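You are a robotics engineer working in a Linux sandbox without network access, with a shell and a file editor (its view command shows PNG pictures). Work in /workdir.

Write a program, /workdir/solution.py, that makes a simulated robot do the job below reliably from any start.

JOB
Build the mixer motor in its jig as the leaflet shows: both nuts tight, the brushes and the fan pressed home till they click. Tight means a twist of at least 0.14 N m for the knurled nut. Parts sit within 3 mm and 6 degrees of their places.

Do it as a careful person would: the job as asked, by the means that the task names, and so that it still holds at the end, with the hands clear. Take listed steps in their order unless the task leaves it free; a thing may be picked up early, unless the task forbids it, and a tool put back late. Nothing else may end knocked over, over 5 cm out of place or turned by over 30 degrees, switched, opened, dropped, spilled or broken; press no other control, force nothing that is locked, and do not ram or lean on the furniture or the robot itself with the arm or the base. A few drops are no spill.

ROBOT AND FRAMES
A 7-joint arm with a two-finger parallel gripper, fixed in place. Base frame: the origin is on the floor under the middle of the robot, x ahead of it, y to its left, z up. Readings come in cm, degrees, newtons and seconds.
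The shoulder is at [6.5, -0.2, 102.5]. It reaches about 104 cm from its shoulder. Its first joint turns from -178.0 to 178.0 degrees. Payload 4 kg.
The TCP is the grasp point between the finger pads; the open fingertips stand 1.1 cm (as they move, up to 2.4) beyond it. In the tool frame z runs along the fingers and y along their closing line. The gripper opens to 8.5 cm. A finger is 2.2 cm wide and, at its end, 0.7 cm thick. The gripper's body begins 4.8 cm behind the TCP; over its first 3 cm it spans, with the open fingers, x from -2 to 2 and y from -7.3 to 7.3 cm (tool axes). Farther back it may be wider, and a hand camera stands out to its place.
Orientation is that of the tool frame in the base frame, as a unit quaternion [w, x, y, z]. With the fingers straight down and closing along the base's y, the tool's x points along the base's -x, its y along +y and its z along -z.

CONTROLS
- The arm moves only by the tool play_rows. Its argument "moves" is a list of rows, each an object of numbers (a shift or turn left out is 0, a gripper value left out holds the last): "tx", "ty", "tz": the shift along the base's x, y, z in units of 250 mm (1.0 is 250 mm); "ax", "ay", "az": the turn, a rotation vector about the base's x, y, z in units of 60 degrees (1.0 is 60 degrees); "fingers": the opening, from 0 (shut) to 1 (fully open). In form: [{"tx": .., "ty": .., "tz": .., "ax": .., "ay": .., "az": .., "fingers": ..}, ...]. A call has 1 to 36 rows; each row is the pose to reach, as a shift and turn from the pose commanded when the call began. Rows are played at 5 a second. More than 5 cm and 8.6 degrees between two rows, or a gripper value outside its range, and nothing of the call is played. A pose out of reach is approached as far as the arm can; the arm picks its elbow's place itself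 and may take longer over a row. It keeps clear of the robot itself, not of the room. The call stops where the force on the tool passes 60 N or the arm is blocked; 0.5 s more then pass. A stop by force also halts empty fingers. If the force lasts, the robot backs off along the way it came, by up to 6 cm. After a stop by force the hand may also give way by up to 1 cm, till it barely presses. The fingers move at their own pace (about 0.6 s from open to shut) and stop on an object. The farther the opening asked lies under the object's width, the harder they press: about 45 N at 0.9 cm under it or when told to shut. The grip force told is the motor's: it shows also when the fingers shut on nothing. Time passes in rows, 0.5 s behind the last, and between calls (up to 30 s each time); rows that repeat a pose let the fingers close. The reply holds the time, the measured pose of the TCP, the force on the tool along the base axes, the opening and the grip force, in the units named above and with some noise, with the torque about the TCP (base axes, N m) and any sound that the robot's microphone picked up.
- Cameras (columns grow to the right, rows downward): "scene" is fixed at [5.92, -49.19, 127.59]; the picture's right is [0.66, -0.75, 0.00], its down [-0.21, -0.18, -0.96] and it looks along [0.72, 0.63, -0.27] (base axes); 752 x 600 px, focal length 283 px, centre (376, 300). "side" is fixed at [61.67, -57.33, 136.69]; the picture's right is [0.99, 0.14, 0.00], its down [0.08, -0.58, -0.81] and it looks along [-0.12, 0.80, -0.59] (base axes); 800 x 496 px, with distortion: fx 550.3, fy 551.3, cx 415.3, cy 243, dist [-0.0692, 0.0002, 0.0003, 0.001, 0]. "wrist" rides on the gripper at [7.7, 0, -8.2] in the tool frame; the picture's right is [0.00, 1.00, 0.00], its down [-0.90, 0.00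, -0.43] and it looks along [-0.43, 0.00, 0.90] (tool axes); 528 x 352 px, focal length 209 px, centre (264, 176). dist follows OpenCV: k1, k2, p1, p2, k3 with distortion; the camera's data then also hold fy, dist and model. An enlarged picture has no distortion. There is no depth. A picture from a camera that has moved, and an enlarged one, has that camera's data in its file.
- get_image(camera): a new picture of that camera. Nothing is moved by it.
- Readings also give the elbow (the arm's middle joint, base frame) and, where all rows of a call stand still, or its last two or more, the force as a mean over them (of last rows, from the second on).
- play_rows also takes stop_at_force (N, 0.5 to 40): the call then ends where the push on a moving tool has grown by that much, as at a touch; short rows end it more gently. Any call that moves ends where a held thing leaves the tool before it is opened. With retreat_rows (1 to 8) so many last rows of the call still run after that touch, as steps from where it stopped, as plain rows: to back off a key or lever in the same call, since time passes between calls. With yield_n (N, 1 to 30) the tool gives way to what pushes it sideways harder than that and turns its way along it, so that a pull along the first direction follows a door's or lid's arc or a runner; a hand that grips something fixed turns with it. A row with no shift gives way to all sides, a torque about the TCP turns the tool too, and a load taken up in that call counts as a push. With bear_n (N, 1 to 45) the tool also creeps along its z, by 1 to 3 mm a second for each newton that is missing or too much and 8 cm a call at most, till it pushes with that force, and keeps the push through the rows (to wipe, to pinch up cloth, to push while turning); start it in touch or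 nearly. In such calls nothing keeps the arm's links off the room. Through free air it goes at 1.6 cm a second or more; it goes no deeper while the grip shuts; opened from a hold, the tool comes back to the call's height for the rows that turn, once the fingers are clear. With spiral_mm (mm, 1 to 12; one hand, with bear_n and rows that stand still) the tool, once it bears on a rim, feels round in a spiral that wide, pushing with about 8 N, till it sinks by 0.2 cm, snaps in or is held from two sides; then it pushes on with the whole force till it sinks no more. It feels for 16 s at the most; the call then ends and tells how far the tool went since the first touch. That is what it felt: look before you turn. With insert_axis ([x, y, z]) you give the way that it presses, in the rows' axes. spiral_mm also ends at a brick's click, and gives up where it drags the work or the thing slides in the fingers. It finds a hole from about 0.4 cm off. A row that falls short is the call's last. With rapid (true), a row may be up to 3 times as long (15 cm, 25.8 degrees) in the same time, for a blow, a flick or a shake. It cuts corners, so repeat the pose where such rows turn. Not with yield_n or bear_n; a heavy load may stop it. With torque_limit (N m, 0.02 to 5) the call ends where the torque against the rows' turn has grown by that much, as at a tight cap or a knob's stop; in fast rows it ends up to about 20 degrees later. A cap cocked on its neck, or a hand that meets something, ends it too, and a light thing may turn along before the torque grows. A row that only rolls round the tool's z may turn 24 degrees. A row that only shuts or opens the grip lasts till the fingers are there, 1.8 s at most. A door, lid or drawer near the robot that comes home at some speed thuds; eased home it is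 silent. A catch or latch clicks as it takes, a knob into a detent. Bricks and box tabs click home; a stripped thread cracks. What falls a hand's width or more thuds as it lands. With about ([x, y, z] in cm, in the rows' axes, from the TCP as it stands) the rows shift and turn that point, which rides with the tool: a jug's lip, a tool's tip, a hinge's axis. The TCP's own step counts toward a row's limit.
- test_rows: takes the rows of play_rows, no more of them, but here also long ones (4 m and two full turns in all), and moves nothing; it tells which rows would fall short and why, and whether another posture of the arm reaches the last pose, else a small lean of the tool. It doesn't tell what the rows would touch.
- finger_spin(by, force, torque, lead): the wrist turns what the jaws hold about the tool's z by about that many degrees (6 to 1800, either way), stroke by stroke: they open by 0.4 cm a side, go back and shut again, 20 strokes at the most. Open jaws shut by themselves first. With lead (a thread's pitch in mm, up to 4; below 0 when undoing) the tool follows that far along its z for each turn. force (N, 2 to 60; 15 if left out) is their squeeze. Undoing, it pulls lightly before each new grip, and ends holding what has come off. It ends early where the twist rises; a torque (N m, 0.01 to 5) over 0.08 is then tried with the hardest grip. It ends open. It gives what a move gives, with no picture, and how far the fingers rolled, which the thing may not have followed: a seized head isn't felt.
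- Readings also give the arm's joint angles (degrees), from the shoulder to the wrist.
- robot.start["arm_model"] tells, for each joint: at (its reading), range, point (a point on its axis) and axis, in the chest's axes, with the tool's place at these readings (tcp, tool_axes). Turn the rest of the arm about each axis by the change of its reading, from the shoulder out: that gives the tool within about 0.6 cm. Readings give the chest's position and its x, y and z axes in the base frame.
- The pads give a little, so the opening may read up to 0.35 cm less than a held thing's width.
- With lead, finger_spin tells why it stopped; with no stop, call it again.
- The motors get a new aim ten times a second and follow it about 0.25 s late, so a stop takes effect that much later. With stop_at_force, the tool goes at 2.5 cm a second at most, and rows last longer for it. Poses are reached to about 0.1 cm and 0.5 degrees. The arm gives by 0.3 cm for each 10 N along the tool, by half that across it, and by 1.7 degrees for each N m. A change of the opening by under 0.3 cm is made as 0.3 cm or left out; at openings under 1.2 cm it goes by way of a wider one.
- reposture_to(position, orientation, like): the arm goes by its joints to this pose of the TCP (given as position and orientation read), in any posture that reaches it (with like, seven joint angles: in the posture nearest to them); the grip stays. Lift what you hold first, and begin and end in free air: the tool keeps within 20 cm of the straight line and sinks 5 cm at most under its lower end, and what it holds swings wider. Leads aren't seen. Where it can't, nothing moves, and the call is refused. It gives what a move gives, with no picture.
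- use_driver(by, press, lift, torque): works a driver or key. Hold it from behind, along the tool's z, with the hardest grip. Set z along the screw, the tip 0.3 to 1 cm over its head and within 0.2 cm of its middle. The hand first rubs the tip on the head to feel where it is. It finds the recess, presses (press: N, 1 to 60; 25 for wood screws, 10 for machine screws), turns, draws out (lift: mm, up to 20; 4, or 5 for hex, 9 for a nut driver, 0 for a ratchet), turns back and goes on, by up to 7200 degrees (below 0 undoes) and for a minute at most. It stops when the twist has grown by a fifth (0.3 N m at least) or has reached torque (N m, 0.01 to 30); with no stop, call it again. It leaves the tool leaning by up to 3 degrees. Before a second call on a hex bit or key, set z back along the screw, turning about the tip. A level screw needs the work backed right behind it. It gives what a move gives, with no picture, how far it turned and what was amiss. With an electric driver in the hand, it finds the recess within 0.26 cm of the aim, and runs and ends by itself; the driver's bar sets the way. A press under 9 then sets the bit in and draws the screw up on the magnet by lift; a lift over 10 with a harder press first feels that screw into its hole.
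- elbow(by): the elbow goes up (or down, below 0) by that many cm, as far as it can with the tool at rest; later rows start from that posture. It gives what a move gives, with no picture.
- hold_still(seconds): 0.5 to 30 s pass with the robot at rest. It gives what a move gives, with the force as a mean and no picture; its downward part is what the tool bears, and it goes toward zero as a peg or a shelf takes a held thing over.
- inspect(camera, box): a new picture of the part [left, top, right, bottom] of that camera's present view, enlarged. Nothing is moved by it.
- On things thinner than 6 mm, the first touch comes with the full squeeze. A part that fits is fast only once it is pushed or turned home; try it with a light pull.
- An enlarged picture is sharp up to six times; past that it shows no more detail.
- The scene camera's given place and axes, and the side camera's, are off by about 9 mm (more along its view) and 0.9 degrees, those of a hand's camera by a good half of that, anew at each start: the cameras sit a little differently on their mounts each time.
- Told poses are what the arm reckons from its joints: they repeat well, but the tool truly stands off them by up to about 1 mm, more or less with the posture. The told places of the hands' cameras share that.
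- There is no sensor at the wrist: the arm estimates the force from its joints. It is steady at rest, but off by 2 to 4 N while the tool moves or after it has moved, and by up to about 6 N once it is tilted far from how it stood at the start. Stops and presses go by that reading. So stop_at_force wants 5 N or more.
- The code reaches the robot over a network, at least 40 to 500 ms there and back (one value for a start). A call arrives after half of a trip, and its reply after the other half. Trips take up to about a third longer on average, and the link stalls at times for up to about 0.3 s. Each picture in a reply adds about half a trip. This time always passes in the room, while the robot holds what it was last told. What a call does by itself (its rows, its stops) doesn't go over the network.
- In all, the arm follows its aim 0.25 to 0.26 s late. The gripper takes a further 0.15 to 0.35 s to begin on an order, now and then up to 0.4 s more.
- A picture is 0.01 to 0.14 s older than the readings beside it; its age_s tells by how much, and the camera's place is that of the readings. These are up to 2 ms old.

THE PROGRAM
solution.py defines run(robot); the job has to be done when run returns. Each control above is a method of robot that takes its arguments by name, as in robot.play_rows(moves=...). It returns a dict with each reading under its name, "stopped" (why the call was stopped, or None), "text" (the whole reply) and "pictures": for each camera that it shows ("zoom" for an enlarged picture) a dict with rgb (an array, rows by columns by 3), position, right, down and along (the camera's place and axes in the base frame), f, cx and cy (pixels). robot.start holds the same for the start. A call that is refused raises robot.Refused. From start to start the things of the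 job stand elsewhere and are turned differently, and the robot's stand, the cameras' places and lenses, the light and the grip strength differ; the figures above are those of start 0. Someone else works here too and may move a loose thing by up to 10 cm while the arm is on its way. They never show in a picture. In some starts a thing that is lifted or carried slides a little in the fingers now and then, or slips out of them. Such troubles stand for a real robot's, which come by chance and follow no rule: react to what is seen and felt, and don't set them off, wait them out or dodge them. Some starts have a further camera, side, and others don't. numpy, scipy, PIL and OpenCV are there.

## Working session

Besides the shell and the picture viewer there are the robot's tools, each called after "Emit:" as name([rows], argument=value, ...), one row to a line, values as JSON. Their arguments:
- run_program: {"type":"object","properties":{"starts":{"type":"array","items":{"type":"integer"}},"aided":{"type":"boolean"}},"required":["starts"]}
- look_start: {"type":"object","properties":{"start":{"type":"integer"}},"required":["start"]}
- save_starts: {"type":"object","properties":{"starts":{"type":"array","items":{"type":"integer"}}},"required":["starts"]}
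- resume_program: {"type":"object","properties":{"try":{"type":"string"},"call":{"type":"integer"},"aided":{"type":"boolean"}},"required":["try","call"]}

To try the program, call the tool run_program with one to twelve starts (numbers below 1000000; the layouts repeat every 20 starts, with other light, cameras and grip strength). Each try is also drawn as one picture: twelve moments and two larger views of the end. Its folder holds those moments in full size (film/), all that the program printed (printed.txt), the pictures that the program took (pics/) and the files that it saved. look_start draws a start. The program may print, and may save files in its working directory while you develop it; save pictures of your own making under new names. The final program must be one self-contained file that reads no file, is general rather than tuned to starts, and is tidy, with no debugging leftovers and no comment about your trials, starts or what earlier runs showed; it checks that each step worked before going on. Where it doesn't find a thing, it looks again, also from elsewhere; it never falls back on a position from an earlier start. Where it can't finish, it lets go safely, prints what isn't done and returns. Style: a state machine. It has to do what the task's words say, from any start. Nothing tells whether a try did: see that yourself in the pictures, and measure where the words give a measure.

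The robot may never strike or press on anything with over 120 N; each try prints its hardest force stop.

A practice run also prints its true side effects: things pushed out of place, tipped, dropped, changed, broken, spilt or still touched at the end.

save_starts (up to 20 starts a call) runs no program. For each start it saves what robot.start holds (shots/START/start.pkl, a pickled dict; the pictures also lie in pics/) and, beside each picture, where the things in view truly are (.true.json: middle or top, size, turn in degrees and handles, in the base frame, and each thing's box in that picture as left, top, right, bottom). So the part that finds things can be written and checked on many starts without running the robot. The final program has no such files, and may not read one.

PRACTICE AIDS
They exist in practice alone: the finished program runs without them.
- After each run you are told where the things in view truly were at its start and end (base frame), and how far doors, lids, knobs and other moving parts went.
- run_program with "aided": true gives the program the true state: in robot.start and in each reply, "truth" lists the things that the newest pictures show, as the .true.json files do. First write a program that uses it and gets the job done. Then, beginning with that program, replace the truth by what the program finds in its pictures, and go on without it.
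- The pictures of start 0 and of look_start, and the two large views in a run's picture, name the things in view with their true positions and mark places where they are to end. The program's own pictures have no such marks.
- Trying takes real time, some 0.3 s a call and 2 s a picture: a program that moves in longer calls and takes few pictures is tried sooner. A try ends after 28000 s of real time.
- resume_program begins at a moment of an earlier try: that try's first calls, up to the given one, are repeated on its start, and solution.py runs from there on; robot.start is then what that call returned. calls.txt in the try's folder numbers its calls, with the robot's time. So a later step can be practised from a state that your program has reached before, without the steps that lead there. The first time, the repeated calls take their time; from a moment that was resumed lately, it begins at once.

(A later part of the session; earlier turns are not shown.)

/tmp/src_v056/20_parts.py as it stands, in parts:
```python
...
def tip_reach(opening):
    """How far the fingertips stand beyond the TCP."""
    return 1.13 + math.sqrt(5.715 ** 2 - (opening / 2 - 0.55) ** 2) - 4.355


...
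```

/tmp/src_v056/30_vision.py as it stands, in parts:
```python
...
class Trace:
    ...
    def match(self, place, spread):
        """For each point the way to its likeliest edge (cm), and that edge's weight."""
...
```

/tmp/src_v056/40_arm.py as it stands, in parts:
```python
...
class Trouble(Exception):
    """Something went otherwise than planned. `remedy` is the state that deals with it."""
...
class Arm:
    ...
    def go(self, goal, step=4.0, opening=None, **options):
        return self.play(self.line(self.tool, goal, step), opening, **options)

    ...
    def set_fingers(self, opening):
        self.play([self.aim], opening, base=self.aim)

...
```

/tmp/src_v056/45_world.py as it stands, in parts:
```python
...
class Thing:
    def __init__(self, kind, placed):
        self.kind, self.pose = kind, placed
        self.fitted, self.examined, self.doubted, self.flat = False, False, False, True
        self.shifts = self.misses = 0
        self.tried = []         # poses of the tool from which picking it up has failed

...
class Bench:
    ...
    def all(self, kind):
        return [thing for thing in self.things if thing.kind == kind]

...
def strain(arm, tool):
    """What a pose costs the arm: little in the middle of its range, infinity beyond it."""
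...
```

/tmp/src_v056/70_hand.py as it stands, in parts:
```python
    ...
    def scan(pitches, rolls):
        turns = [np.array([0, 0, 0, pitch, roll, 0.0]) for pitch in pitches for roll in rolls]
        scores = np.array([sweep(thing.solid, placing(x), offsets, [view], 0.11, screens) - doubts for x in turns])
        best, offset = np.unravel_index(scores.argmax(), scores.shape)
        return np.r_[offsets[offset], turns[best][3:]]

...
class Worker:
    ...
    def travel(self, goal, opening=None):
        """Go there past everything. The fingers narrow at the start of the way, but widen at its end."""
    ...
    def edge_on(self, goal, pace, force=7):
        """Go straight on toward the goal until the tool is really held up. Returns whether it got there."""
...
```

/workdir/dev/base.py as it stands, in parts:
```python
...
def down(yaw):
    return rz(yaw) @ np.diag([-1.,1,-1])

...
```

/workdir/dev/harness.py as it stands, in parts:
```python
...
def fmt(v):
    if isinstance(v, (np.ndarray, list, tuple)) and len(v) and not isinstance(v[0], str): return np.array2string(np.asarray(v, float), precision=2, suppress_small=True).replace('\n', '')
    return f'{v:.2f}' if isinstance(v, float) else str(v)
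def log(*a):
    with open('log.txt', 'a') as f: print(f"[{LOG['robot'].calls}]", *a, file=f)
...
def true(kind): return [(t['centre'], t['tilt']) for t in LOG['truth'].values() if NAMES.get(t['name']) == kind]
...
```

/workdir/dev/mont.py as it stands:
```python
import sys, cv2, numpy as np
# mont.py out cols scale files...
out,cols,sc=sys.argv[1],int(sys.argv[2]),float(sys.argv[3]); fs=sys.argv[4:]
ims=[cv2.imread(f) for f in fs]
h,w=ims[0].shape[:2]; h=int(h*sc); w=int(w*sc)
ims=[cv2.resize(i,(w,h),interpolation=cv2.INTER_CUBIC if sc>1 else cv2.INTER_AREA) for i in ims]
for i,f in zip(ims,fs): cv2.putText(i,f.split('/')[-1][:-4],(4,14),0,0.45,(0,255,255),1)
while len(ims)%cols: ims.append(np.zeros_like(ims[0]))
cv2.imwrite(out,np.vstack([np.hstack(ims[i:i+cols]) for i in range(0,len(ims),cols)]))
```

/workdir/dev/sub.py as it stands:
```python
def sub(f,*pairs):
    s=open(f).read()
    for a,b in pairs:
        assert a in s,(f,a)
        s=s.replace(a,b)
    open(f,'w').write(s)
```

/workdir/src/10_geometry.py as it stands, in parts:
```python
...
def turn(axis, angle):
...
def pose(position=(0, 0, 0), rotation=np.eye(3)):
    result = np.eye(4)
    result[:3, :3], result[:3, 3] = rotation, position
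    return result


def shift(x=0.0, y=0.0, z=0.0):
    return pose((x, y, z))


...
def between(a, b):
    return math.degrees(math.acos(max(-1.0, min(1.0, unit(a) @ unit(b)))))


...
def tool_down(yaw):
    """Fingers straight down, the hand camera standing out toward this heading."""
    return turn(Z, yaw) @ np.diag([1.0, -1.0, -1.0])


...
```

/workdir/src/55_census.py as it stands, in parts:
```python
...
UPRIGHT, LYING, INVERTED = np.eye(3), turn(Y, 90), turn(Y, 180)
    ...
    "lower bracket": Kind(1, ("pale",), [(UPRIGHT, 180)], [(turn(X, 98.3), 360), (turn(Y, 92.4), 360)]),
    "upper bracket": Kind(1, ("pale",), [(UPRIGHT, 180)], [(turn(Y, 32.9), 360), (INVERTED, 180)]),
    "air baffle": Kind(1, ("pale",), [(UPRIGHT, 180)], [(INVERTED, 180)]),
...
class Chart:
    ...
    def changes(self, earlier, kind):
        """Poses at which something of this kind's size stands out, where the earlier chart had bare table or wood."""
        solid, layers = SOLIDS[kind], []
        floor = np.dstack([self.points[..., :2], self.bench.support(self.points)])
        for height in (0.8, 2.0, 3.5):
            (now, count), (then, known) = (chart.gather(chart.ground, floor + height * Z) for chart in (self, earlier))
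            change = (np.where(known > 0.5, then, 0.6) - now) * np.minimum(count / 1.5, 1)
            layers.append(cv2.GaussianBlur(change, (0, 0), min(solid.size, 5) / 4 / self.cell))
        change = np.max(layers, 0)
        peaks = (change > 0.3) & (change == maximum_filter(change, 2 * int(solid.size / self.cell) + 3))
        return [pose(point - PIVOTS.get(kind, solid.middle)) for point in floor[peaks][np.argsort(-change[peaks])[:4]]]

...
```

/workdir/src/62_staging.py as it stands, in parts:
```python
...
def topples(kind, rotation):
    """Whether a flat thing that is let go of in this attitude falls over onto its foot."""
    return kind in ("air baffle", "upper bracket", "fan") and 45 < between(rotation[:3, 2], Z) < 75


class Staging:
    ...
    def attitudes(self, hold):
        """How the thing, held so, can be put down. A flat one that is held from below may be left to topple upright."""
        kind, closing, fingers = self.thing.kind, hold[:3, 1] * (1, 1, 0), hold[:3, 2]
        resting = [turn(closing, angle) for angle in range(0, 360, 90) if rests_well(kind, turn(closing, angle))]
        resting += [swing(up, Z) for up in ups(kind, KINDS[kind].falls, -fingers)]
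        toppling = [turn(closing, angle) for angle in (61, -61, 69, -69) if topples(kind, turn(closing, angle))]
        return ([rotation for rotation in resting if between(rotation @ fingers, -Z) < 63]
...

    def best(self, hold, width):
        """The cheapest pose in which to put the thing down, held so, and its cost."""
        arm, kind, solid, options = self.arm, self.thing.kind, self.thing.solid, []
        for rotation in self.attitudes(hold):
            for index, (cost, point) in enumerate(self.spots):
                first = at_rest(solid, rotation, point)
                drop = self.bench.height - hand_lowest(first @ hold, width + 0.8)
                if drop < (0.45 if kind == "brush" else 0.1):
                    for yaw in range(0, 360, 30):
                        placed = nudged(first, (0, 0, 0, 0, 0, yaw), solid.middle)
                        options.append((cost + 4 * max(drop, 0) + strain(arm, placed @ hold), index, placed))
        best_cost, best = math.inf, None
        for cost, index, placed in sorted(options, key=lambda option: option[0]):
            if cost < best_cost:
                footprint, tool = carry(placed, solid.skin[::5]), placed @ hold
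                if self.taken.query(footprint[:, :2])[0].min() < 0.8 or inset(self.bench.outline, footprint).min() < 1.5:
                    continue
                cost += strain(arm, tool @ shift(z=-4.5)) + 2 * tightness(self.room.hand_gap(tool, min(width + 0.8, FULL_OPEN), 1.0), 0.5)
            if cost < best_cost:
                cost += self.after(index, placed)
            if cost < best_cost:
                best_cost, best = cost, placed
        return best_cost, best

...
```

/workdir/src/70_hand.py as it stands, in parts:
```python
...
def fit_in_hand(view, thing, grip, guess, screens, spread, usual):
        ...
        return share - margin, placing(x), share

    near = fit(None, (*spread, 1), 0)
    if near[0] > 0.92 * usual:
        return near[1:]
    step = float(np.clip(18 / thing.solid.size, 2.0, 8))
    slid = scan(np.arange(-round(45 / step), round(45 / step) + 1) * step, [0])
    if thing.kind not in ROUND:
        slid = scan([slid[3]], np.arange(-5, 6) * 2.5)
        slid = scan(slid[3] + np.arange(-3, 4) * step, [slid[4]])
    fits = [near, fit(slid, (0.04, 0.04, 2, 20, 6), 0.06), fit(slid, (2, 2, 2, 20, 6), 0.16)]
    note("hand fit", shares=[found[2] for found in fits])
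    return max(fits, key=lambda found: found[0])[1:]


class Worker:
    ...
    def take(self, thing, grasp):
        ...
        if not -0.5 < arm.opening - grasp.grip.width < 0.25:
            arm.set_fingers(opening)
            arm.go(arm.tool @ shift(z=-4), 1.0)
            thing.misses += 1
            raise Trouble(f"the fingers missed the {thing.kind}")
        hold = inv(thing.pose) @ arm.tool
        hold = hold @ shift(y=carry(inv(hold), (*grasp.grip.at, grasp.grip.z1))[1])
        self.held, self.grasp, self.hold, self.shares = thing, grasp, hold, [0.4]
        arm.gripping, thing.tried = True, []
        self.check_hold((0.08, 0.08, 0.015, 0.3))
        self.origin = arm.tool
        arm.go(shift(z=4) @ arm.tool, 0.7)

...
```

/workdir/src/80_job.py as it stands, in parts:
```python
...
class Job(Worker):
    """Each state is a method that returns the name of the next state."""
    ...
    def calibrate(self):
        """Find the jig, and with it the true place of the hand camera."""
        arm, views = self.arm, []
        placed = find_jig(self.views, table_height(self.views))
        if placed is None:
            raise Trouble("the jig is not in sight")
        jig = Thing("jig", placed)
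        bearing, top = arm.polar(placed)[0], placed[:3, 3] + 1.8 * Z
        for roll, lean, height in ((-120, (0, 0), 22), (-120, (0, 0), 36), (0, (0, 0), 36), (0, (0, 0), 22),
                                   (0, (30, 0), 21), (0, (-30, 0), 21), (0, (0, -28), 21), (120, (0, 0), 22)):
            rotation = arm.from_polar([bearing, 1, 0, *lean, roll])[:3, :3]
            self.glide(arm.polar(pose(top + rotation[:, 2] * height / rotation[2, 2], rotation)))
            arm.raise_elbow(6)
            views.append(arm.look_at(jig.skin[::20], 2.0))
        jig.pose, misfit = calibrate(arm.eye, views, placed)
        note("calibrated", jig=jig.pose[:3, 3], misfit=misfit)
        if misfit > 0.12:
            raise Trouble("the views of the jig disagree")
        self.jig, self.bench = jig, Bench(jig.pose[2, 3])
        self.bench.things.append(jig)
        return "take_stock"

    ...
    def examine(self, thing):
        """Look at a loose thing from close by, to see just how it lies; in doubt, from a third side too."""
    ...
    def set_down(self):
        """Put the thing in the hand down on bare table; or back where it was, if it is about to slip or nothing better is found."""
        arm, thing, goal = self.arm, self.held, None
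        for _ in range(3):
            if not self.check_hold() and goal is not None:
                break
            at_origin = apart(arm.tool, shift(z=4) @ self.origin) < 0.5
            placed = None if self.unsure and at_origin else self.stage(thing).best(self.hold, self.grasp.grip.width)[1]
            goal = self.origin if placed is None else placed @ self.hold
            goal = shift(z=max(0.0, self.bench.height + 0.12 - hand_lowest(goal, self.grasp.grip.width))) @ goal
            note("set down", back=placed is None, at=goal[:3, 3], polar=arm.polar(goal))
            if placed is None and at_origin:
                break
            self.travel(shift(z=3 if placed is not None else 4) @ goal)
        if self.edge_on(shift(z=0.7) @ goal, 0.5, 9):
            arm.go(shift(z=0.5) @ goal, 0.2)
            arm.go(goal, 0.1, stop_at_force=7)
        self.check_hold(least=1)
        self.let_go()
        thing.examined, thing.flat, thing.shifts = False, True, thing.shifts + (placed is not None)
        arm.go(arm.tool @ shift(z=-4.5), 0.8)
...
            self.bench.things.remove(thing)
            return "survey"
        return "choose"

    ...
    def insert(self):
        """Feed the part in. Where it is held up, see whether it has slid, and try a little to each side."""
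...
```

Emit:
run_program(starts=[240,243,248,251], aided=true)

```text
start 240: the program ran to its end; ended at 2827 s after 1507 calls; force stops 0; side effects: none; picture: runs/057_start240/film.png
truly, at the start (base frame, cm): lower bracket middle [65.4, 28.6, 80.3], turned -40.0 degrees; sealed bearing middle [48.6, 6.5, 73.7], turned -92.0 degrees; mixer armature middle [45.2, 65.8, 73.8], turned 61.0 degrees; air baffle middle [43.6, 53.8, 72.8], turned 18.0 degrees; field coil middle [53.5, 39.3, 75.6], turned -100.0 degrees; upper bracket middle [41.6, 28.5, 73.7], turned -44.0 degrees; sealed bearing middle [48.4, 0.5, 73.7], turned -92.0 degrees; spacer sleeve middle [65.8, 19.4, 74.1], turned -167.0 degrees; spacer sleeve middle [57.8, 27.0, 74.1], turned -179.0 degrees; knurled nut middle [77.9, -7.8, 72.8], turned -47.0 degrees; carbon brush middle [65.5, 6.0, 72.7], turned -93.0 degrees; knurled nut middle [48.3, -12.9, 72.8], turned 24.0 degrees; carbon brush middle [62.4, -4.5, 72.7], turned -75.0 degrees; cooling fan middle [57.1, -10.6, 72.8], turned 50.0 degrees; parts board middle [44.9, 0.6, 73.0], turned -92.0 degrees; leaflet middle [85.3, 25.1, 85.3], turned -91.0 degrees
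truly, at the end (base frame, cm): lower bracket middle [70.6, -13.7, 80.3], turned 59.0 degrees; sealed bearing middle [48.6, 6.5, 73.7], turned -92.0 degrees; mixer armature middle [52.0, 41.4, 73.8], turned -118.0 degrees; air baffle middle [50.2, -23.4, 72.8], turned -31.0 degrees; field coil middle [38.4, 36.8, 74.8], turned -102.0 degrees; upper bracket middle [9.5, 18.1, 6.3], turned 128.0 degrees; sealed bearing middle [48.4, 0.5, 73.7], turned -92.0 degrees; spacer sleeve middle [65.8, 19.4, 74.1], turned -167.0 degrees; spacer sleeve middle [57.8, 27.0, 74.1], turned -179.0 degrees; knurled nut middle [77.9, -7.8, 72.8], turned -47.0 degrees; carbon brush middle [65.5, 6.0, 72.7], turned -93.0 degrees; knurled nut middle [48.3, -12.9, 72.8], turned 24.0 degrees; carbon brush middle [62.4, -4.5, 72.7], turned -75.0 degrees; cooling fan middle [59.9, -15.4, 72.8], turned 59.0 degrees; parts board middle [44.9, 0.6, 73.0], turned -92.0 degrees
done 0 None dropped

start 243: the program ran to its end; ended at 4489 s after 2434 calls; force stops 0; side effects: mix baffle on the floor; picture: runs/057_start243/film.png
truly, at the start (base frame, cm): lower bracket middle [20.1, 60.5, 80.3], turned -160.0 degrees; sealed bearing middle [46.5, 38.8, 73.7], turned -45.0 degrees; mixer armature middle [37.5, 59.9, 73.8], turned 75.0 degrees; air baffle middle [5.9, 68.6, 72.8], turned -45.0 degrees; field coil middle [43.4, 67.3, 75.6], turned 142.0 degrees; upper bracket middle [42.4, 52.0, 73.7], turned -149.0 degrees; sealed bearing middle [50.8, 34.5, 73.7], turned -45.0 degrees; spacer sleeve middle [19.5, 50.3, 74.1], turned -149.0 degrees; spacer sleeve middle [33.4, 36.5, 74.1], turned -144.0 degrees; knurled nut middle [24.2, 49.5, 72.8], turned -159.0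 degrees; carbon brush middle [59.4, 37.2, 72.7], turned -50.0 degrees; knurled nut middle [62.6, 46.0, 72.8], turned -173.0 degrees; carbon brush middle [66.2, 43.6, 72.7], turned -30.0 degrees; cooling fan middle [56.3, 18.0, 72.8], turned -105.0 degrees; drilled block middle [18.2, 74.8, 73.2], turned -45.0 degrees; parts board middle [48.3, 32.1, 73.0], turned -45.0 degrees
truly, at the end (base frame, cm): lower bracket middle [23.6, 61.6, 80.3], turned 0.0 degrees; sealed bearing middle [46.5, 38.7, 73.7], turned -45.0 degrees; mixer armature middle [53.5, 45.8, 73.8], turned 38.0 degrees; air baffle middle [-65.8, 6.0, 0.8], turned 49.0 degrees; field coil middle [41.5, 57.8, 74.8], turned 159.0 degrees; upper bracket middle [71.5, 9.1, 73.7], turned 180.0 degrees; sealed bearing middle [50.8, 34.5, 73.7], turned -45.0 degrees; spacer sleeve middle [19.5, 50.3, 74.1], turned -149.0 degrees; spacer sleeve middle [33.4, 36.5, 74.1], turned -144.0 degrees; knurled nut middle [24.2, 49.5, 72.8], turned -159.0 degrees; carbon brush middle [59.4, 37.2, 72.7], turned -50.0 degrees; knurled nut middle [63.1, 46.2, 72.8], turned -169.0 degrees; carbon brush middle [66.2, 43.6, 72.7], turned -30.0 degrees; cooling fan middle [66.3, 21.9, 72.8], turned -179.0 degrees
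done 0 None the part slipped out of the fingers

start 248: the program ran to its end; ended at 4618 s after 2555 calls; force stops 0; side effects: mix head was dropped, not set down; mix field was dropped, not set down; mix armature was dropped, not set down; picture: runs/057_start248/film.png
truly, at the start (base frame, cm): lower bracket middle [67.3, 32.7, 80.3], turned 66.0 degrees; sealed bearing middle [54.2, 25.2, 73.7], turned -42.0 degrees; mixer armature middle [31.3, 41.8, 73.8], turned 136.0 degrees; air baffle middle [23.4, 46.7, 72.8], turned 72.0 degrees; field coil middle [38.5, 57.3, 75.6], turned -97.0 degrees; upper bracket middle [58.9, 45.0, 73.7], turned 142.0 degrees; sealed bearing middle [58.6, 21.2, 73.7], turned -42.0 degrees; spacer sleeve middle [64.7, 5.1, 74.1], turned 125.0 degrees; spacer sleeve middle [33.1, 29.8, 74.1], turned 123.0 degrees; knurled nut middle [51.4, 39.6, 72.8], turned -162.0 degrees; carbon brush middle [67.1, 23.1, 72.7], turned -45.0 degrees; knurled nut middle [39.3, 24.4, 72.8], turned -134.0 degrees; carbon brush middle [73.3, 28.0, 72.7], turned -22.0 degrees; cooling fan middle [76.2, 22.5, 72.8], turned -168.0 degrees; drilled block middle [25.3, 60.7, 73.2], turned -45.0 degrees
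truly, at the end (base frame, cm): lower bracket middle [64.3, 31.0, 80.3], turned 120.0 degrees; sealed bearing middle [54.2, 25.2, 73.7], turned -42.0 degrees; mixer armature middle [15.4, 53.3, 73.8], turned -121.0 degrees; air baffle middle [28.0, 46.8, 72.8], turned 37.0 degrees; field coil middle [47.1, 57.3, 74.8], turned -96.0 degrees; upper bracket middle [10.5, 65.9, 73.7], turned -90.0 degrees; sealed bearing middle [58.6, 21.2, 73.7], turned -42.0 degrees; spacer sleeve middle [64.7, 5.1, 74.1], turned 125.0 degrees; spacer sleeve middle [33.1, 29.8, 74.1], turned 123.0 degrees; knurled nut middle [51.5, 39.2, 72.8], turned -177.0 degrees; carbon brush middle [67.1, 23.1, 72.7], turned -45.0 degrees; knurled nut middle [39.3, 24.4, 72.8], turned -134.0 degrees; carbon brush middle [73.3, 28.0, 72.7], turned -22.0 degrees; cooling fan middle [52.5, 43.0, 72.8], turned -163.0 degrees; parts board middle [56.3, 18.6, 73.0], turned -42.0 degrees
done 0 None dropped

start 251: the program ran to its end; ended at 4141 s after 1922 calls; force stops 0; side effects: none; picture: runs/057_start251/film.png
truly, at the start (base frame, cm): lower bracket middle [28.4, 53.2, 80.3], turned -149.0 degrees; sealed bearing middle [48.5, 30.3, 73.7], turned -41.0 degrees; mixer armature middle [47.1, 51.6, 73.8], turned 153.0 degrees; air baffle middle [4.5, 70.6, 72.8], turned -91.0 degrees; field coil middle [19.7, 47.1, 75.6], turned -41.0 degrees; upper bracket middle [38.5, 61.3, 73.7], turned 65.0 degrees; sealed bearing middle [53.1, 26.4, 73.7], turned -41.0 degrees; spacer sleeve middle [38.0, 28.1, 74.1], turned -22.0 degrees; spacer sleeve middle [47.1, 41.1, 74.1], turned -113.0 degrees; knurled nut middle [40.6, 51.6, 72.8], turned 11.0 degrees; carbon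 brush middle [54.9, 42.1, 72.7], turned -44.0 degrees; knurled nut middle [62.1, 45.7, 72.8], turned -96.0 degrees; carbon brush middle [64.7, 35.9, 72.7], turned -48.0 degrees; cooling fan middle [67.1, 17.9, 72.8], turned 120.0 degrees; drilled block middle [18.2, 67.7, 73.2], turned -45.0 degrees
truly, at the end (base frame, cm): 
done 0 None dropped
```

```bash
cd /workdir && for s in 240 243 248 251; do echo "-- $s"; grep -h "RESULT\|TRUTH\|Error" runs/057_start$s/log.txt | cut -c1-200; done
```

```text
-- 240
[166] RESULT fan ok troubles 1 searches 2 [([56.6, 8.0, 72.8], 0)] 
[241] RESULT fan ok troubles 1 searches 2 [([52.8, 19.6, 74.6], 0)] 
[314] RESULT fan ok troubles 1 searches 2 [([52.5, 20.6, 74.6], 0)] 
[399] RESULT upper bracket FAIL troubles 1 searches 10 [([9.5, 18.1, 6.3], 180)] no upper bracket is to be found
[402] TRUTH [([9.5, 18.1, 6.3], 180)]
[488] RESULT air baffle ok troubles 1 searches 2 [([47.3, 44.3, 72.8], 0)] 
[564] RESULT air baffle ok troubles 1 searches 2 [([47.3, 44.3, 72.8], 0)] 
[716] RESULT air baffle ok troubles 1 searches 3 [([45.0, 37.2, 72.9], 180)] 
[1256] RESULT field coil FAIL troubles 11 searches 9 [([38.4, 36.8, 74.8], 90)] no field coil is to be found
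[1259] TRUTH [([38.4, 36.8, 74.8], 90)]
[1376] RESULT armature ok troubles 1 searches 2 [([52.1, 37.6, 73.8], 90)] 
[1497] RESULT lower bracket ok troubles 1 searches 2 [([53.4, 35.8, 76.5], 92)] 
-- 243
[232] RESULT fan ok troubles 1 searches 2 [([49.3, 32.6, 74.4], 21)] 
[396] RESULT fan ok troubles 1 searches 3 [([48.9, 41.0, 74.7], 31)] 
[472] RESULT fan ok troubles 1 searches 2 [([54.4, 39.8, 72.8], 0)] 
[573] RESULT upper bracket ok troubles 1 searches 2 [([53.0, 46.3, 73.7], 0)] 
[649] RESULT upper bracket ok troubles 1 searches 2 [([50.6, 48.2, 75.5], 44)] 
[878] RESULT upper bracket ok troubles 2 searches 3 [([58.8, 45.2, 73.7], 180)] 
[962] RESULT air baffle FAIL troubles 1 searches 10 [([-65.8, 6.0, 0.8], 0)] no air baffle is to be found
[965] TRUTH [([-65.8, 6.0, 0.8], 0)]
[1498] RESULT field coil FAIL troubles 11 searches 9 [([41.5, 57.7, 74.8], 90)] no field coil is to be found
[1501] TRUTH [([41.5, 57.7, 74.8], 90)]
[1666] RESULT armature ok troubles 1 searches 2 [([49.9, 53.8, 73.8], 90)] 
[2424] RESULT lower bracket ok troubles 2 searches 3 [([27.8, 69.1, 73.5], 99)] 
-- 248
[277] RESULT fan ok troubles 3 searches 3 [([54.1, 29.7, 73.4], 15)] 
[357] RESULT fan ok troubles 1 searches 2 [([57.7, 32.0, 72.8], 0)] 
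[436] RESULT fan ok troubles 1 searches 2 [([53.8, 33.3, 72.8], 0)] 
[724] RESULT upper bracket ok troubles 1 searches 4 [([59.3, 46.7, 75.4], 108)] 
[802] RESULT upper bracket ok troubles 1 searches 2 [([16.6, 64.0, 73.7], 0)] 
[1070] RESULT upper bracket ok troubles 1 searches 4 [] 
[1172] RESULT air baffle ok troubles 1 searches 2 [([24.8, 46.2, 72.8], 0)] 
[1253] RESULT air baffle ok troubles 1 searches 2 [([27.5, 45.5, 72.8], 0)] 
[1729] RESULT air baffle FAIL troubles 3 searches 9 [([30.2, 44.1, 74.8], 47)] no air baffle is to be found
[1732] TRUTH [([30.2, 44.1, 74.8], 47)]
[2290] RESULT field coil FAIL troubles 12 searches 9 [([47.0, 57.3, 74.8], 90)] no field coil is to be found
[2293] TRUTH [([47.0, 57.3, 74.8], 90)]
[2444] RESULT armature ok troubles 2 searches 2 [([38.6, 51.7, 73.8], 90)] 
[2545] RESULT lower bracket ok troubles 1 searches 2 [([64.1, 31.8, 80.3], 0)] 
-- 251
[169] RESULT fan ok troubles 1 searches 2 [([57.4, 30.1, 72.8], 0)] 
[245] RESULT fan ok troubles 1 searches 2 [([52.8, 33.5, 72.8], 0)] 
[326] RESULT fan ok troubles 1 searches 2 [([47.0, 34.1, 73.6], 0)] 
[566] RESULT upper bracket ok troubles 1 searches 3 [] 
[776] RESULT upper bracket ok troubles 1 searches 3 [([69.0, 12.4, 74.0], 167)] 
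[1250] RESULT upper bracket FAIL troubles 3 searches 9 [([68.0, 32.6, 75.2], 90)] no upper bracket is to be found
[1253] TRUTH [([68.0, 32.6, 75.2], 90)]
[1346] RESULT air baffle ok troubles 1 searches 2 [([25.6, 57.8, 72.8], 0)] 
[1449] RESULT air baffle ok troubles 1 searches 2 [([30.8, 51.0, 74.9], 5)] 
[1528] RESULT air baffle ok troubles 1 searches 2 [([35.6, 45.2, 74.6], 0)] 
[1654] RESULT field coil ok troubles 1 searches 2 [([24.2, 56.2, 74.8], 90)] 
[1783] RESULT armature ok troubles 1 searches 2 [] 
[1912] RESULT lower bracket ok troubles 1 searches 2 [] 
```

```bash
cd /workdir && for s in 240 243 248 251; do grep -h "== " runs/057_start$s/log.txt | tail -1; ls -l --time-style=full-iso runs/057_start$s/log.txt | cut -c25-; done; python - <<'E'
import re,glob
for f in sorted(glob.glob('/workdir/runs/057_*/log.txt')):
    L=[(int(m[1]),m[2],int(m[3])) for m in (re.match(r'\[(\d+)\] == (.*) t=(\d+)',l) for l in open(f)) if m]
    print(f[-16:],[(a[0],a[1],b[2]-a[2]) for a,b in zip(L,L[1:]) if b[2]-a[2]>150])
E
F="in hand\|HEARD\|hand fit\|== \|pre-grasp"; ./lg 057 240 716 900 "$F" 150 | head -20;  ./lg 057 248 1253 1500 "$F" 150 | head; ./lg 057 251 776 1000 "$F" 150 | head; ./lg 057 243 1666 2424 "$F" 150 | head -40
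```

```text
[1506] == leave lower bracket t=3165
 29886 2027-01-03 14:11:59.246471473 +0000 runs/057_start240/log.txt
[2433] == leave lower bracket t=3545
 76892 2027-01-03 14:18:18.394236184 +0000 runs/057_start243/log.txt
[2554] == leave lower bracket t=3495
 44836 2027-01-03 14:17:29.260293072 +0000 runs/057_start248/log.txt
[1921] == leave lower bracket t=3084
 42285 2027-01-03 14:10:38.101395859 +0000 runs/057_start251/log.txt
start240/log.txt []
start243/log.txt []
start248/log.txt []
start251/log.txt []
[716] RESULT air baffle ok troubles 1 searches 3 [([45.0, 37.2, 72.9], 180)] 
[717] set down back=False at=[50.13 -23.42 74.79] polar=[-27.94 49.97 74.79 -0.01 -0.21 -2.19]
[731] located field coil share 0.38 at [53.51 39.28 75.64] moved [-0.09 0.02 0.] rot [-0. -0. -0.17] TRUE [53.5, 39.3, 75.6] tilt 0 flat=True
[731] grasp kind=field coil staging=False pitch=0 hold=[0. 0. 5.7] polar=[39.58 61.66 77.74 -0. 0. 41.47]
[737] closed width=5.53 want=5.50 force=[-1.1 -0.1 0.5] err=[-0.01 -0.02 0.03]
[739] STOP play_rows stopped in row 6: the held thing left the tool; the commanded pose is now the measured one
[739] LOST width=4.53 asked=4.50 at=[53.58 39.29 81.73] text=stopped in row 6: the held thing left the tool; the commanded pose is now the measured on
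[739] TROUBLE in pick: the part slipped out of the fingers 
[793] stock fiel0.1 missing []
[798] located field coil share 0.42 at [53.71 38.74 75.64] moved [0.09 0.01 -0.] rot [-0. 0. -0.43] TRUE [53.6, 38.8, 75.6] tilt 0 flat=True
[798] grasp kind=field coil staging=False pitch=0 hold=[0. 0. 5.7] polar=[39.07 61.48 77.74 -0. 0. 29.83]
[802] closed width=5.53 want=5.50 force=[-1.4 -2. 0.7] err=[0.01 0.01 0.07]
[807] DROP field coil [51.95 30.87 89.94]
[811] LIES [([38.4, 36.8, 74.8], 90)]
[811] TROUBLE in bring: dropped 
[861] stock fiel0.4 missing []
[869] located field coil share 0.46 at [38.33 36.81 74.79] moved [-0.07 -0.09 0.4] rot [-0. 0. -2.44] TRUE [38.4, 36.8, 74.8] tilt 90 flat=False
[869] TROUBLE in plan: there is no way to grasp the field coil 
[877] located field coil share 0.49 at [38.31 36.79 74.79] moved [-0.02 -0.01 -0.] rot [0. -0. 0.39] TRUE [38.4, 36.8, 74.8] tilt 90 flat=False
[877] TROUBLE in plan: there is no way to grasp the field coil 
[1253] RESULT air baffle ok troubles 1 searches 2 [([27.5, 45.5, 72.8], 0)] 
[1255] DROP air baffle [30.02 45.02 80.83]
[1259] LIES [([30.2, 44.1, 74.8], 47)]
[1259] TROUBLE in bring: dropped 
[1317] stock missing ['air baffle']
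[1372] stock air 54.9 missing []
[1377] located air baffle share 0.14 at [85.75 46.59 73.88] moved [0.7 0.41 1.43] rot [3.73 13.98 -53.9] TRUE [30.2, 44.1, 74.8] tilt 47 flat=False
[1377] TROUBLE in choose: the air baffle is not where it was seen 
[1434] stock air 59.5 missing []
[1439] located air baffle share 0.09 at [88.36 42.39 73.22] moved [-1.3 -2.39 0.77] rot [-30.92 168.3 22.9] TRUE [30.2, 44.1, 74.8] tilt 47 flat=False
[776] RESULT upper bracket ok troubles 1 searches 3 [([69.0, 12.4, 74.0], 167)] 
[778] MOVED carbon brush [69.3, 40.3, 72.7] 90 from (64.7, 35.9, 72.7) tcp [55.09, 32.97, 85.91]
[778] DROP upper bracket [55.09 32.97 85.91]
[782] LIES [([68.0, 32.6, 75.2], 90)]
[782] TROUBLE in bring: dropped 
[840] stock uppe1.8 brus0.2 missing []
[845] located upper bracket share 0.10 at [67.02 33.86 75.03] moved [-0.43 1.1 1.53] rot [-86.02 -102.35 -8.63] TRUE [68.0, 32.6, 75.2] tilt 90 flat=F
[845] TROUBLE in choose: the upper bracket is not where it was seen 
[900] stock missing ['upper bracket']
[955] stock missing ['upper bracket']
[1666] RESULT armature ok troubles 1 searches 2 [([49.9, 53.8, 73.8], 90)] 
[1667] set down back=False at=[56.26 42.24 74.77] polar=[40.05 65.64 74.77 40.7 -1.5 -92.11]
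[1681] located lower bracket share 0.63 at [20.12 60.48 80.34] moved [-0.09 -0.1 0.] rot [-0.01 0.03 -0.51] TRUE [20.1, 60.5, 80.3] tilt 0 flat=True
[1681] grasp kind=lower bracket staging=False pitch=0 hold=[-3.9 0. 16.13] polar=[79.99 60.07 88.13 0.03 0.01 29.58]
[1688] closed width=0.58 want=0.58 force=[0.5 0.6 0.2] err=[0.02 -0.04 -0.12]
[1693] DROP lower bracket [22.09 57.29 92.09]
[1697] LIES [([27.8, 69.1, 73.5], 99)]
[1697] TROUBLE in bring: dropped 
[1755] stock lowe0.1 missing []
[1762] located lower bracket share 0.43 at [27.86 69.17 73.49] moved [0.01 -0.04 -0.] rot [0.01 -0. -1.28] TRUE [27.8, 69.1, 73.5] tilt 99 flat=False
[1762] grasp kind=lower bracket staging=True pitch=-100 hold=[3.9 1.07 6.61] polar=[75.39 70.43 74.79 0.19 -1.7 -173.44]
[1769] closed width=0.50 want=0.58 force=[0.6 0.8 2.1] err=[-0.07 -0. 0.02]
[1772] SLID kind=lower bracket by=0.00 unsure=True
[1772] set down back=True at=[23.7 68.19 74.8] polar=[75.45 70.44 74.8 0.05 -1.14 -173.16]
[1787] located lower bracket share 0.38 at [27.84 69.22 73.49] moved [-0.02 -0.05 0.03] rot [0.22 0.11 0.21] TRUE [27.8, 69.1, 73.5] tilt 99 flat=Fals
[1787] grasp kind=lower bracket staging=True pitch=-100 hold=[3.9 1.07 6.61] polar=[75.4 70.45 74.79 0.21 -1.72 -173.12]
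[1792] closed width=0.50 want=0.58 force=[0. 1.4 2.] err=[0.01 0. 0.03]
[1795] SLID kind=lower bracket by=0.00 unsure=True
[1795] set down back=True at=[23.79 68.24 74.81] polar=[75.39 70.51 74.81 0.64 -1.69 -173.58]
[1810] located lower bracket share 0.38 at [27.87 69.21 73.49] moved [0. -0.06 -0.13] rot [-0.28 -0.34 -0.27] TRUE [27.8, 69.1, 73.5] tilt 99 flat=Fal
[1810] grasp kind=lower bracket staging=True pitch=-100 hold=[3.9 1.07 6.61] polar=[75.4 70.5 74.79 0.19 -1.71 -173.8]
[1815] closed width=0.50 want=0.58 force=[1. -0.1 1.5] err=[0.03 0. -0.02]
[1819] SLID kind=lower bracket by=0.00 unsure=True
[1819] set down back=True at=[23.84 68.3 74.76] polar=[75.37 70.58 74.76 0.04 -1.56 -173.97]
[1833] located lower bracket share 0.39 at [27.94 69.26 73.49] moved [-0.01 -0.06 -0.06] rot [0.02 -0.13 -0.28] TRUE [27.9, 69.2, 73.5] tilt 99 flat=F
[1833] grasp kind=lower bracket staging=True pitch=-100 hold=[3.9 1.07 6.61] polar=[75.35 70.57 74.8 0.18 -1.71 -173.82]
[1839] closed width=0.50 want=0.58 force=[-0.7 1.2 1.7] err=[0.05 -0.02 -0.04]
[1842] SLID kind=lower bracket by=0.00 unsure=True
[1842] set down back=True at=[23.87 68.31 74.75] polar=[75.35 70.6 74.75 0.24 -1.69 -173.21]
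[1857] located lower bracket share 0.40 at [28.1 69.29 73.49] moved [-0.02 -0.01 -0.01] rot [0.13 0.12 0.33] TRUE [28.0, 69.2, 73.5] tilt 99 flat=Fals
[1857] grasp kind=lower bracket staging=True pitch=-100 hold=[3.9 1.07 6.61] polar=[75.23 70.62 74.8 0.2 -1.72 -173.37]
[1862] closed width=0.50 want=0.58 force=[-0.6 0.1 1.] err=[0.06 0.02 0.01]
[1865] SLID kind=lower bracket by=0.00 unsure=True
[1865] set down back=True at=[24.05 68.35 74.78] polar=[75.21 70.68 74.78 0.11 -1.88 -173.08]
[1879] located lower bracket share 0.38 at [28.15 69.3 73.49] moved [-0.02 -0.05 -0.06] rot [-0.11 0.17 -0.] TRUE [28.1, 69.2, 73.5] tilt 99 flat=Fals
[1879] grasp kind=lower bracket staging=True pitch=-100 hold=[3.9 1.07 6.61] polar=[75.19 70.64 74.79 0.2 -1.72 -173.37]
[1887] closed width=0.50 want=0.58 force=[0.5 0.9 0.5] err=[0.04 -0.05 -0.05]
[1890] SLID kind=lower bracket by=0.00 unsure=True
[1890] set down back=True at=[24.11 68.3 74.73] polar=[75.16 70.65 74.73 0.29 -1.59 -173.92]
[1905] located lower bracket share 0.39 at [28.25 69.23 73.49] moved [0.07 -0.05 -0.06] rot [0.14 0.04 -0.54] TRUE [28.2, 69.1, 73.5] tilt 99 flat=Fal
```

```bash
cd /workdir && F="HEARD\|== \|pre-grasp"; ./lg 057 243 1762 1786 "$F" 170 | head -14; ./lg 057 243 2250 2424 "$F\|in hand\|hand fit" 150 | tail -22; ./lg 057 240 1400 1497 "$F\|in hand\|hand fit" 150 | tail -12; ls runs/057_start243/n17[67]* ; python dev/mont.py /tmp/m1.png 2 0.62 runs/057_start243/n1762_located.jpg runs/057_start243/n1772_inhand.jpg runs/057_start240/n0869_located.jpg runs/057_start251/n0845_located.jpg
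```

```text
[1762] located lower bracket share 0.43 at [27.86 69.17 73.49] moved [0.01 -0.04 -0.] rot [0.01 -0. -1.28] TRUE [27.8, 69.1, 73.5] tilt 99 flat=False
[1762] grasp kind=lower bracket staging=True pitch=-100 hold=[3.9 1.07 6.61] polar=[75.39 70.43 74.79 0.19 -1.7 -173.44]
[1769] closed width=0.50 want=0.58 force=[0.6 0.8 2.1] err=[-0.07 -0. 0.02]
[1770] in hand lower bracket share 0.48 at [27.83 69.27 73.46] moved [-0.02 0.07 -0.01] rot [-0.07 -0.19 0.14] by=0.09 slid=[-0.04 -0.06 -0.01] turn=[0.17 0.11 -0.05]
[1772] hand fit shares=[0.12 0.14 0.24]
[1772] in hand lower bracket share 0.12 at [27.8 69.3 77.33] moved [-0.04 0.06 3.85] rot [0.8 0.57 0.] by=0.19 slid=[0. 0.01 0.04] turn=[-0.58 -0.56 0.08]
[1772] SLID kind=lower bracket by=0.00 unsure=True
[1772] set down back=True at=[23.7 68.19 74.8] polar=[75.45 70.44 74.8 0.05 -1.14 -173.16]
[1776] in hand lower bracket share 0.50 at [27.85 69.29 73.49] moved [0.01 0.02 -3.94] rot [0.11 0.08 0.05] by=0.07 slid=[0. 0. -0.06] turn=[-0.22 -0.08 0.]
[2279] TROUBLE in pick: the part slipped out of the fingers 
[2280] STOP play_rows stopped in row 1: the held thing left the tool; the commanded pose is now the measured one
[2335] stock lowe0.1 missing []
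[2342] located lower bracket share 0.41 at [29.6 70. 73.49] moved [0.15 -0.04 0.01] rot [-0. 0. -0.73] TRUE [29.5, 69.9, 73.5] tilt 99 flat=False
[2342] grasp kind=lower bracket staging=True pitch=-100 hold=[3.9 1.07 6.61] polar=[74.33 71.98 74.8 0.09 -1.7 -176.84]
[2350] closed width=0.50 want=0.58 force=[0.6 0.9 0.7] err=[-0.04 0. 0.05]
[2353] SLID kind=lower bracket by=0.00 unsure=True
[2353] set down back=True at=[25.41 69.36 74.83] polar=[74.37 72.01 74.83 0.04 -1.72 -176.87]
[2368] located lower bracket share 0.39 at [29.62 70.05 73.49] moved [0. -0.05 0.01] rot [-0.15 -0.12 -0.42] TRUE [29.6, 70.0, 73.5] tilt 99 flat=Fals
[2368] grasp kind=lower bracket staging=True pitch=110 hold=[3.9 1.06 6.41] polar=[74.32 71.85 74.82 0.63 -11.69 3.07]
[2372] closed width=0.50 want=0.58 force=[-0.4 0.9 1.7] err=[-0.01 -0. -0.07]
[2375] set down back=False at=[27.11 58.96 74.85] polar=[70.31 62.61 74.85 8.23 9.51 139.97]
[2392] located lower bracket share 0.41 at [23.52 61.42 73.49] moved [-0.09 -0.2 0.16] rot [0.05 0.05 0.49] TRUE [23.6, 61.5, 73.5] tilt 99 flat=False
[2392] grasp kind=lower bracket staging=True pitch=-40 hold=[-3.9 0.74 7.68] polar=[76.15 67.02 74.32 -42. -40.46 -46.07]
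[2397] closed width=0.58 want=0.58 force=[-1.2 1.4 1.5] err=[-0.02 -0.01 -0.02]
[2400] set down back=False at=[21.01 58.54 79.68] polar=[75.63 60.42 79.68 -39.73 10.77 74.71]
[2403] SLID kind=lower bracket by=1.18 unsure=False
[2403] set down back=False at=[21.09 58.45 79.75] polar=[75.53 60.36 79.75 -38.38 5.98 81.52]
[2417] located lower bracket share 0.55 at [23.62 61.63 80.35] moved [-0.13 0.08 -0.12] rot [-0.2 -0.29 0.05] TRUE [23.6, 61.6, 80.3] tilt 0 flat=True
[2417] grasp kind=lower bracket staging=False pitch=0 hold=[-3.9 0. 16.13] polar=[74.96 60.31 88.13 0.01 0. 74.84]
[2421] closed width=0.58 want=0.58 force=[0.6 1.1 1.3] err=[-0.05 0.04 -0.]
[2424] RESULT lower bracket ok troubles 2 searches 3 [([27.8, 69.1, 73.5], 99)] 
[1400] DROP lower bracket [62.38 31.05 95.26]
[1404] LIES [([53.4, 35.8, 76.5], 92)]
[1404] TROUBLE in bring: dropped 
[1458] stock lowe0.3 missing []
[1465] located lower bracket share 0.37 at [53.27 35.73 76.55] moved [-0.06 0.11 0.22] rot [-0.04 -0.02 -0.27] TRUE [53.4, 35.8, 76.5] tilt 92 flat=Fa
[1465] grasp kind=lower bracket staging=True pitch=-50 hold=[-4.73 0. 7.5] polar=[36.54 59.61 81.32 -36.25 -22.06 -58.63]
[1471] closed width=0.55 want=0.58 force=[0.6 0.9 -0.7] err=[-0.04 -0.03 0.01]
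[1474] set down back=False at=[57.91 6.55 79.57] polar=[7.2 52.34 79.57 -49.98 5.92 82.23]
[1489] located lower bracket share 0.59 at [57.9 1.8 80.39] moved [-0.06 -0.03 -0.13] rot [0.38 -0.19 0.92] TRUE [57.9, 1.9, 80.3] tilt 0 flat=True
[1489] grasp kind=lower bracket staging=False pitch=0 hold=[3.9 0. 16.13] polar=[-2.32 52.02 88.17 0.07 0.01 3.1]
[1494] closed width=0.55 want=0.58 force=[0.5 -0.7 0.6] err=[-0.02 0.07 -0.03]
[1497] RESULT lower bracket ok troubles 1 searches 2 [([53.4, 35.8, 76.5], 92)] 
runs/057_start243/n1762_located.jpg
runs/057_start243/n1765_pre-grasp.jpg
runs/057_start243/n1770_inhand.jpg
runs/057_start243/n1772_inhand.jpg
runs/057_start243/n1776_inhand.jpg
```

View /tmp/m1.png

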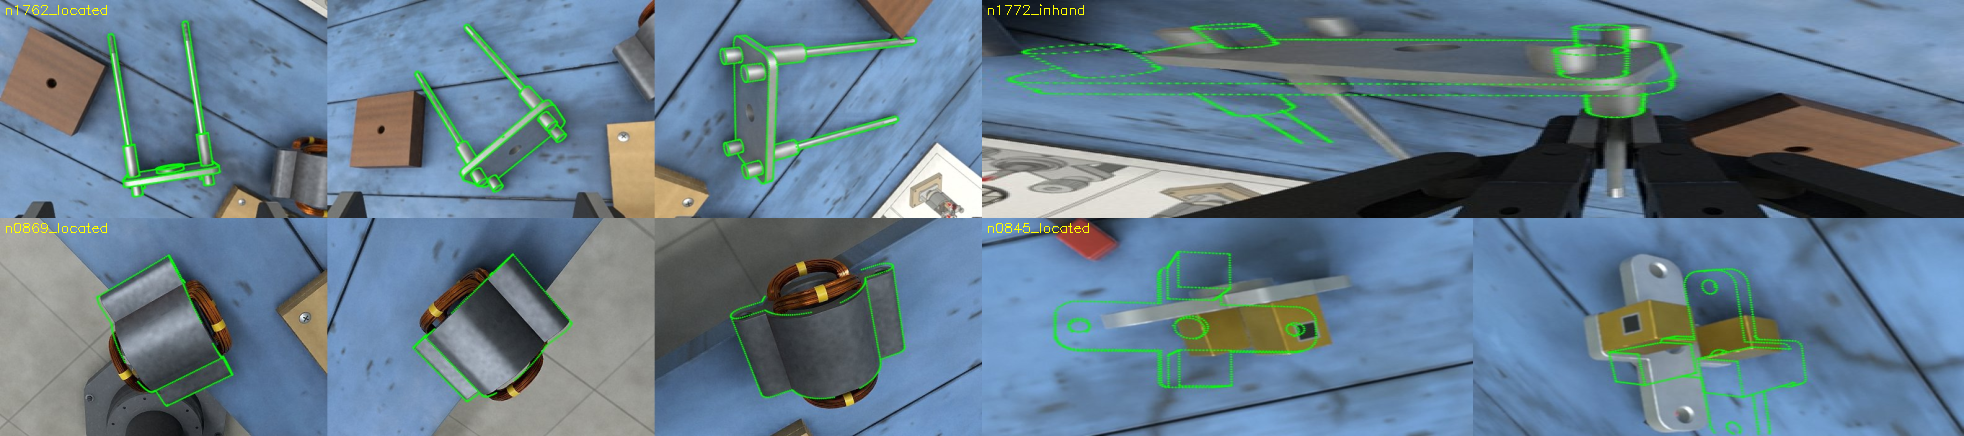

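```bash
cd /workdir && python - <<'E'
import sys; sys.path.insert(0,'dev')
from sub import sub
sub('src/55_census.py',
('[(turn(Y, 32.9), 360), (INVERTED, 180)]),','[(turn(Y, 32.9), 360), (turn(X, 90), 360), (INVERTED, 180)]),'),
('peaks = (change > 0.3)','peaks = (change > 0.2)'))
sub('src/62_staging.py',
('''        """How the thing, held so, can be put down. A flat one that is held from below may be left to topple upright."""''',
 '''        """How the thing, held so, might be put down. A flat one that is held from below may be left to topple upright."""'''),
('''        toppling = [turn(closing, angle) for angle in (61, -61, 69, -69) if topples(kind, turn(closing, angle))]
        return ([rotation for rotation in resting if between(rotation @ fingers, -Z) < 63]
                + [rotation for rotation in toppling if fingers[2] > 0 and between(rotation @ fingers, -Z) < 80])
''','''        tipped = [turn(closing, angle) for angle in (61, -61, 69, -69) if fingers[2] > 0]
        return resting + [rotation for rotation in tipped if topples(kind, rotation)]
'''),
('''            for index, (cost, point) in enumerate(self.spots):
                first = at_rest''','''            lean = between(rotation @ hold[:3, 2], -Z)
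            for index, (cost, point) in enumerate(self.spots if lean < 81 else ()):
                cost += max(0.0, lean - 63) / 4
                first = at_rest'''))
sub('src/70_hand.py',
('slid = scan([slid[3]], np.arange(-5, 6) * 2.5)','slid = scan([slid[3]], np.arange(-5, 6) * 2.5)'),
('''        arm.gripping, thing.tried = True, []
''','''        arm.gripping = True
'''))
sub('src/80_job.py',
('''        if placed is not None and topples(thing.kind, placed):
''','''        if placed is None:
            raise Trouble(f"the {thing.kind} had to be put back", "choose")
        if topples(thing.kind, placed):
'''))
sub('src/45_world.py',('# poses of the tool from which picking it up has failed','# poses of the tool from which it was to be picked up'))
E
cat > dev/h_probe.py <<'E'
def choose(self):
    arm = self.arm; coil = self.bench.all('field coil')[0]; self.examine(coil)
    for name, at, yaw, tipz, opening in (('wind x', (0, 0), 90, 6.4, 7), ('wind x high', (0, 0), 90, 6.8, 7), ('wind y', (0, 0), 0, 6.5, 7)):
        tool = min((coil.pose @ pose((*at, tipz + tip_reach(4.5)), tool_down(y)) for y in (yaw, yaw + 180)), key=lambda t: strain(arm, t))
        self.travel(shift(z=4) @ tool, opening); log(name, self.edge_on(tool, 0.4), arm.tool[2, 3] - tool[2, 3])
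        for w in (5.0, 4.4, 3.8, 3.2):
            arm.set_fingers(w); log('  ', w, arm.opening, fmt(arm.force))
            if arm.opening > w + 0.7: break
        arm.go(shift(z=1.5) @ tool, 0.3); log('  lifted', arm.opening, fmt(arm.force)); log(arm.robot.hold_still(seconds=1)['ft_force'], true('field coil'))
        arm.go(tool, 0.3); arm.set_fingers(opening); arm.go(shift(z=4) @ tool, 1); log(arm.robot.hold_still(seconds=1)['ft_force'])
    return None
Job.choose = choose
E
./mk.sh "" None "" dev/h_probe.py
```

```text
(no output)
```

Emit:
run_program(starts=[248], aided=true)

```text
start 248: the program ran to its end; ended at 221 s after 121 calls; force stops 0; side effects: none; picture: runs/058_start248/film.png
truly, at the start (base frame, cm): lower bracket middle [67.3, 32.7, 80.3], turned 66.0 degrees; sealed bearing middle [54.2, 25.2, 73.7], turned -42.0 degrees; mixer armature middle [31.3, 41.8, 73.8], turned 136.0 degrees; air baffle middle [23.4, 46.7, 72.8], turned 72.0 degrees; field coil middle [38.5, 57.3, 75.6], turned -97.0 degrees; upper bracket middle [58.9, 45.0, 73.7], turned 142.0 degrees; sealed bearing middle [58.6, 21.2, 73.7], turned -42.0 degrees; spacer sleeve middle [64.7, 5.1, 74.1], turned 125.0 degrees; spacer sleeve middle [33.1, 29.8, 74.1], turned 123.0 degrees; knurled nut middle [51.4, 39.6, 72.8], turned -162.0 degrees; carbon brush middle [67.1, 23.1, 72.7], turned -45.0 degrees; knurled nut middle [39.3, 24.4, 72.8], turned -134.0 degrees; carbon brush middle [73.3, 28.0, 72.7], turned -22.0 degrees; cooling fan middle [76.2, 22.5, 72.8], turned -168.0 degrees; drilled block middle [25.3, 60.7, 73.2], turned -45.0 degrees
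truly, at the end (base frame, cm): lower bracket middle [67.3, 32.7, 80.3], turned 66.0 degrees; sealed bearing middle [54.2, 25.2, 73.7], turned -42.0 degrees; mixer armature middle [31.3, 41.8, 73.8], turned 136.0 degrees; air baffle middle [23.4, 46.7, 72.8], turned 72.0 degrees; field coil middle [38.5, 57.4, 75.6], turned -98.0 degrees; upper bracket middle [58.9, 45.0, 73.7], turned 142.0 degrees; sealed bearing middle [58.6, 21.2, 73.7], turned -42.0 degrees; spacer sleeve middle [64.7, 5.1, 74.1], turned 125.0 degrees; spacer sleeve middle [33.1, 29.8, 74.1], turned 123.0 degrees; knurled nut middle [51.4, 39.6, 72.8], turned -162.0 degrees; carbon brush middle [67.1, 23.1, 72.7], turned -45.0 degrees; knurled nut middle [39.3, 24.4, 72.8], turned -134.0 degrees; carbon brush middle [73.3, 28.0, 72.7], turned -22.0 degrees; cooling fan middle [76.2, 22.5, 72.8], turned -168.0 degrees; drilled block middle [25.3, 60.7, 73.2], turned -45.0 degrees; leaflet middle [74.7, 61.3, 85.3], turned -60.0 degrees
done 0 None None
```

```bash
cd /workdir && tail -22 runs/058_start248/log.txt | cut -c1-170
```

```text
[89] located field coil share 0.38 at [38.46 57.24 75.58] moved [ 0.01  0.05 -0.  ] rot [-0.    0.   -1.95] TRUE [38.5, 57.3, 75.6] tilt 0 flat=True
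[91] wind x True 0.052329384849159055
[92]    5.0 5.02 [0.9 1.9 0.2]
[93]    4.4 4.98 [1.2 2.3 0.5]
[94]    3.8 4.98 [0.7 1.9 1. ]
[95] MOVED field coil [38.6, 57.3, 77.0] 0 from (38.5, 57.3, 75.6) tcp [38.51, 57.29, 82.05]
[95]   lifted 4.98 [ 0.6  1.  -6. ]
[96] [0.6, 1.1, -5.8] [([38.5, 57.3, 75.6], 0), ([38.5, 57.3, 76.9], 0)]
[100] [2.1, 1.3, -0.7]
[102] wind x high True 0.06232938496937379
[103]    5.0 5.05 [ 1.3  2.4 -1.6]
[104]    4.4 4.98 [ 1.   2.6 -1.5]
[105]    3.8 4.98 [ 1.5  1.8 -1.6]
[106]   lifted 4.98 [ 1.   2.  -8.3]
[107] [1.0, 2.1, -8.4] [([38.5, 57.2, 75.6], 0), ([38.5, 57.2, 77.0], 0)]
[111] [-0.2, 1.2, -0.6]
[113] wind y True 0.03232938487921899
[114]    5.0 5.36 [ 2.8 -0.6 -0.4]
[115]    4.4 5.36 [ 0.7  0.8 -0.4]
[116]   lifted 5.36 [ 1.1  2.  -6.3]
[117] [1.2, 2.0, -6.4] [([38.4, 57.4, 75.6], 0), ([38.5, 57.4, 77.0], 0)]
[121] [-0.1, 0.8, -1.5]
```

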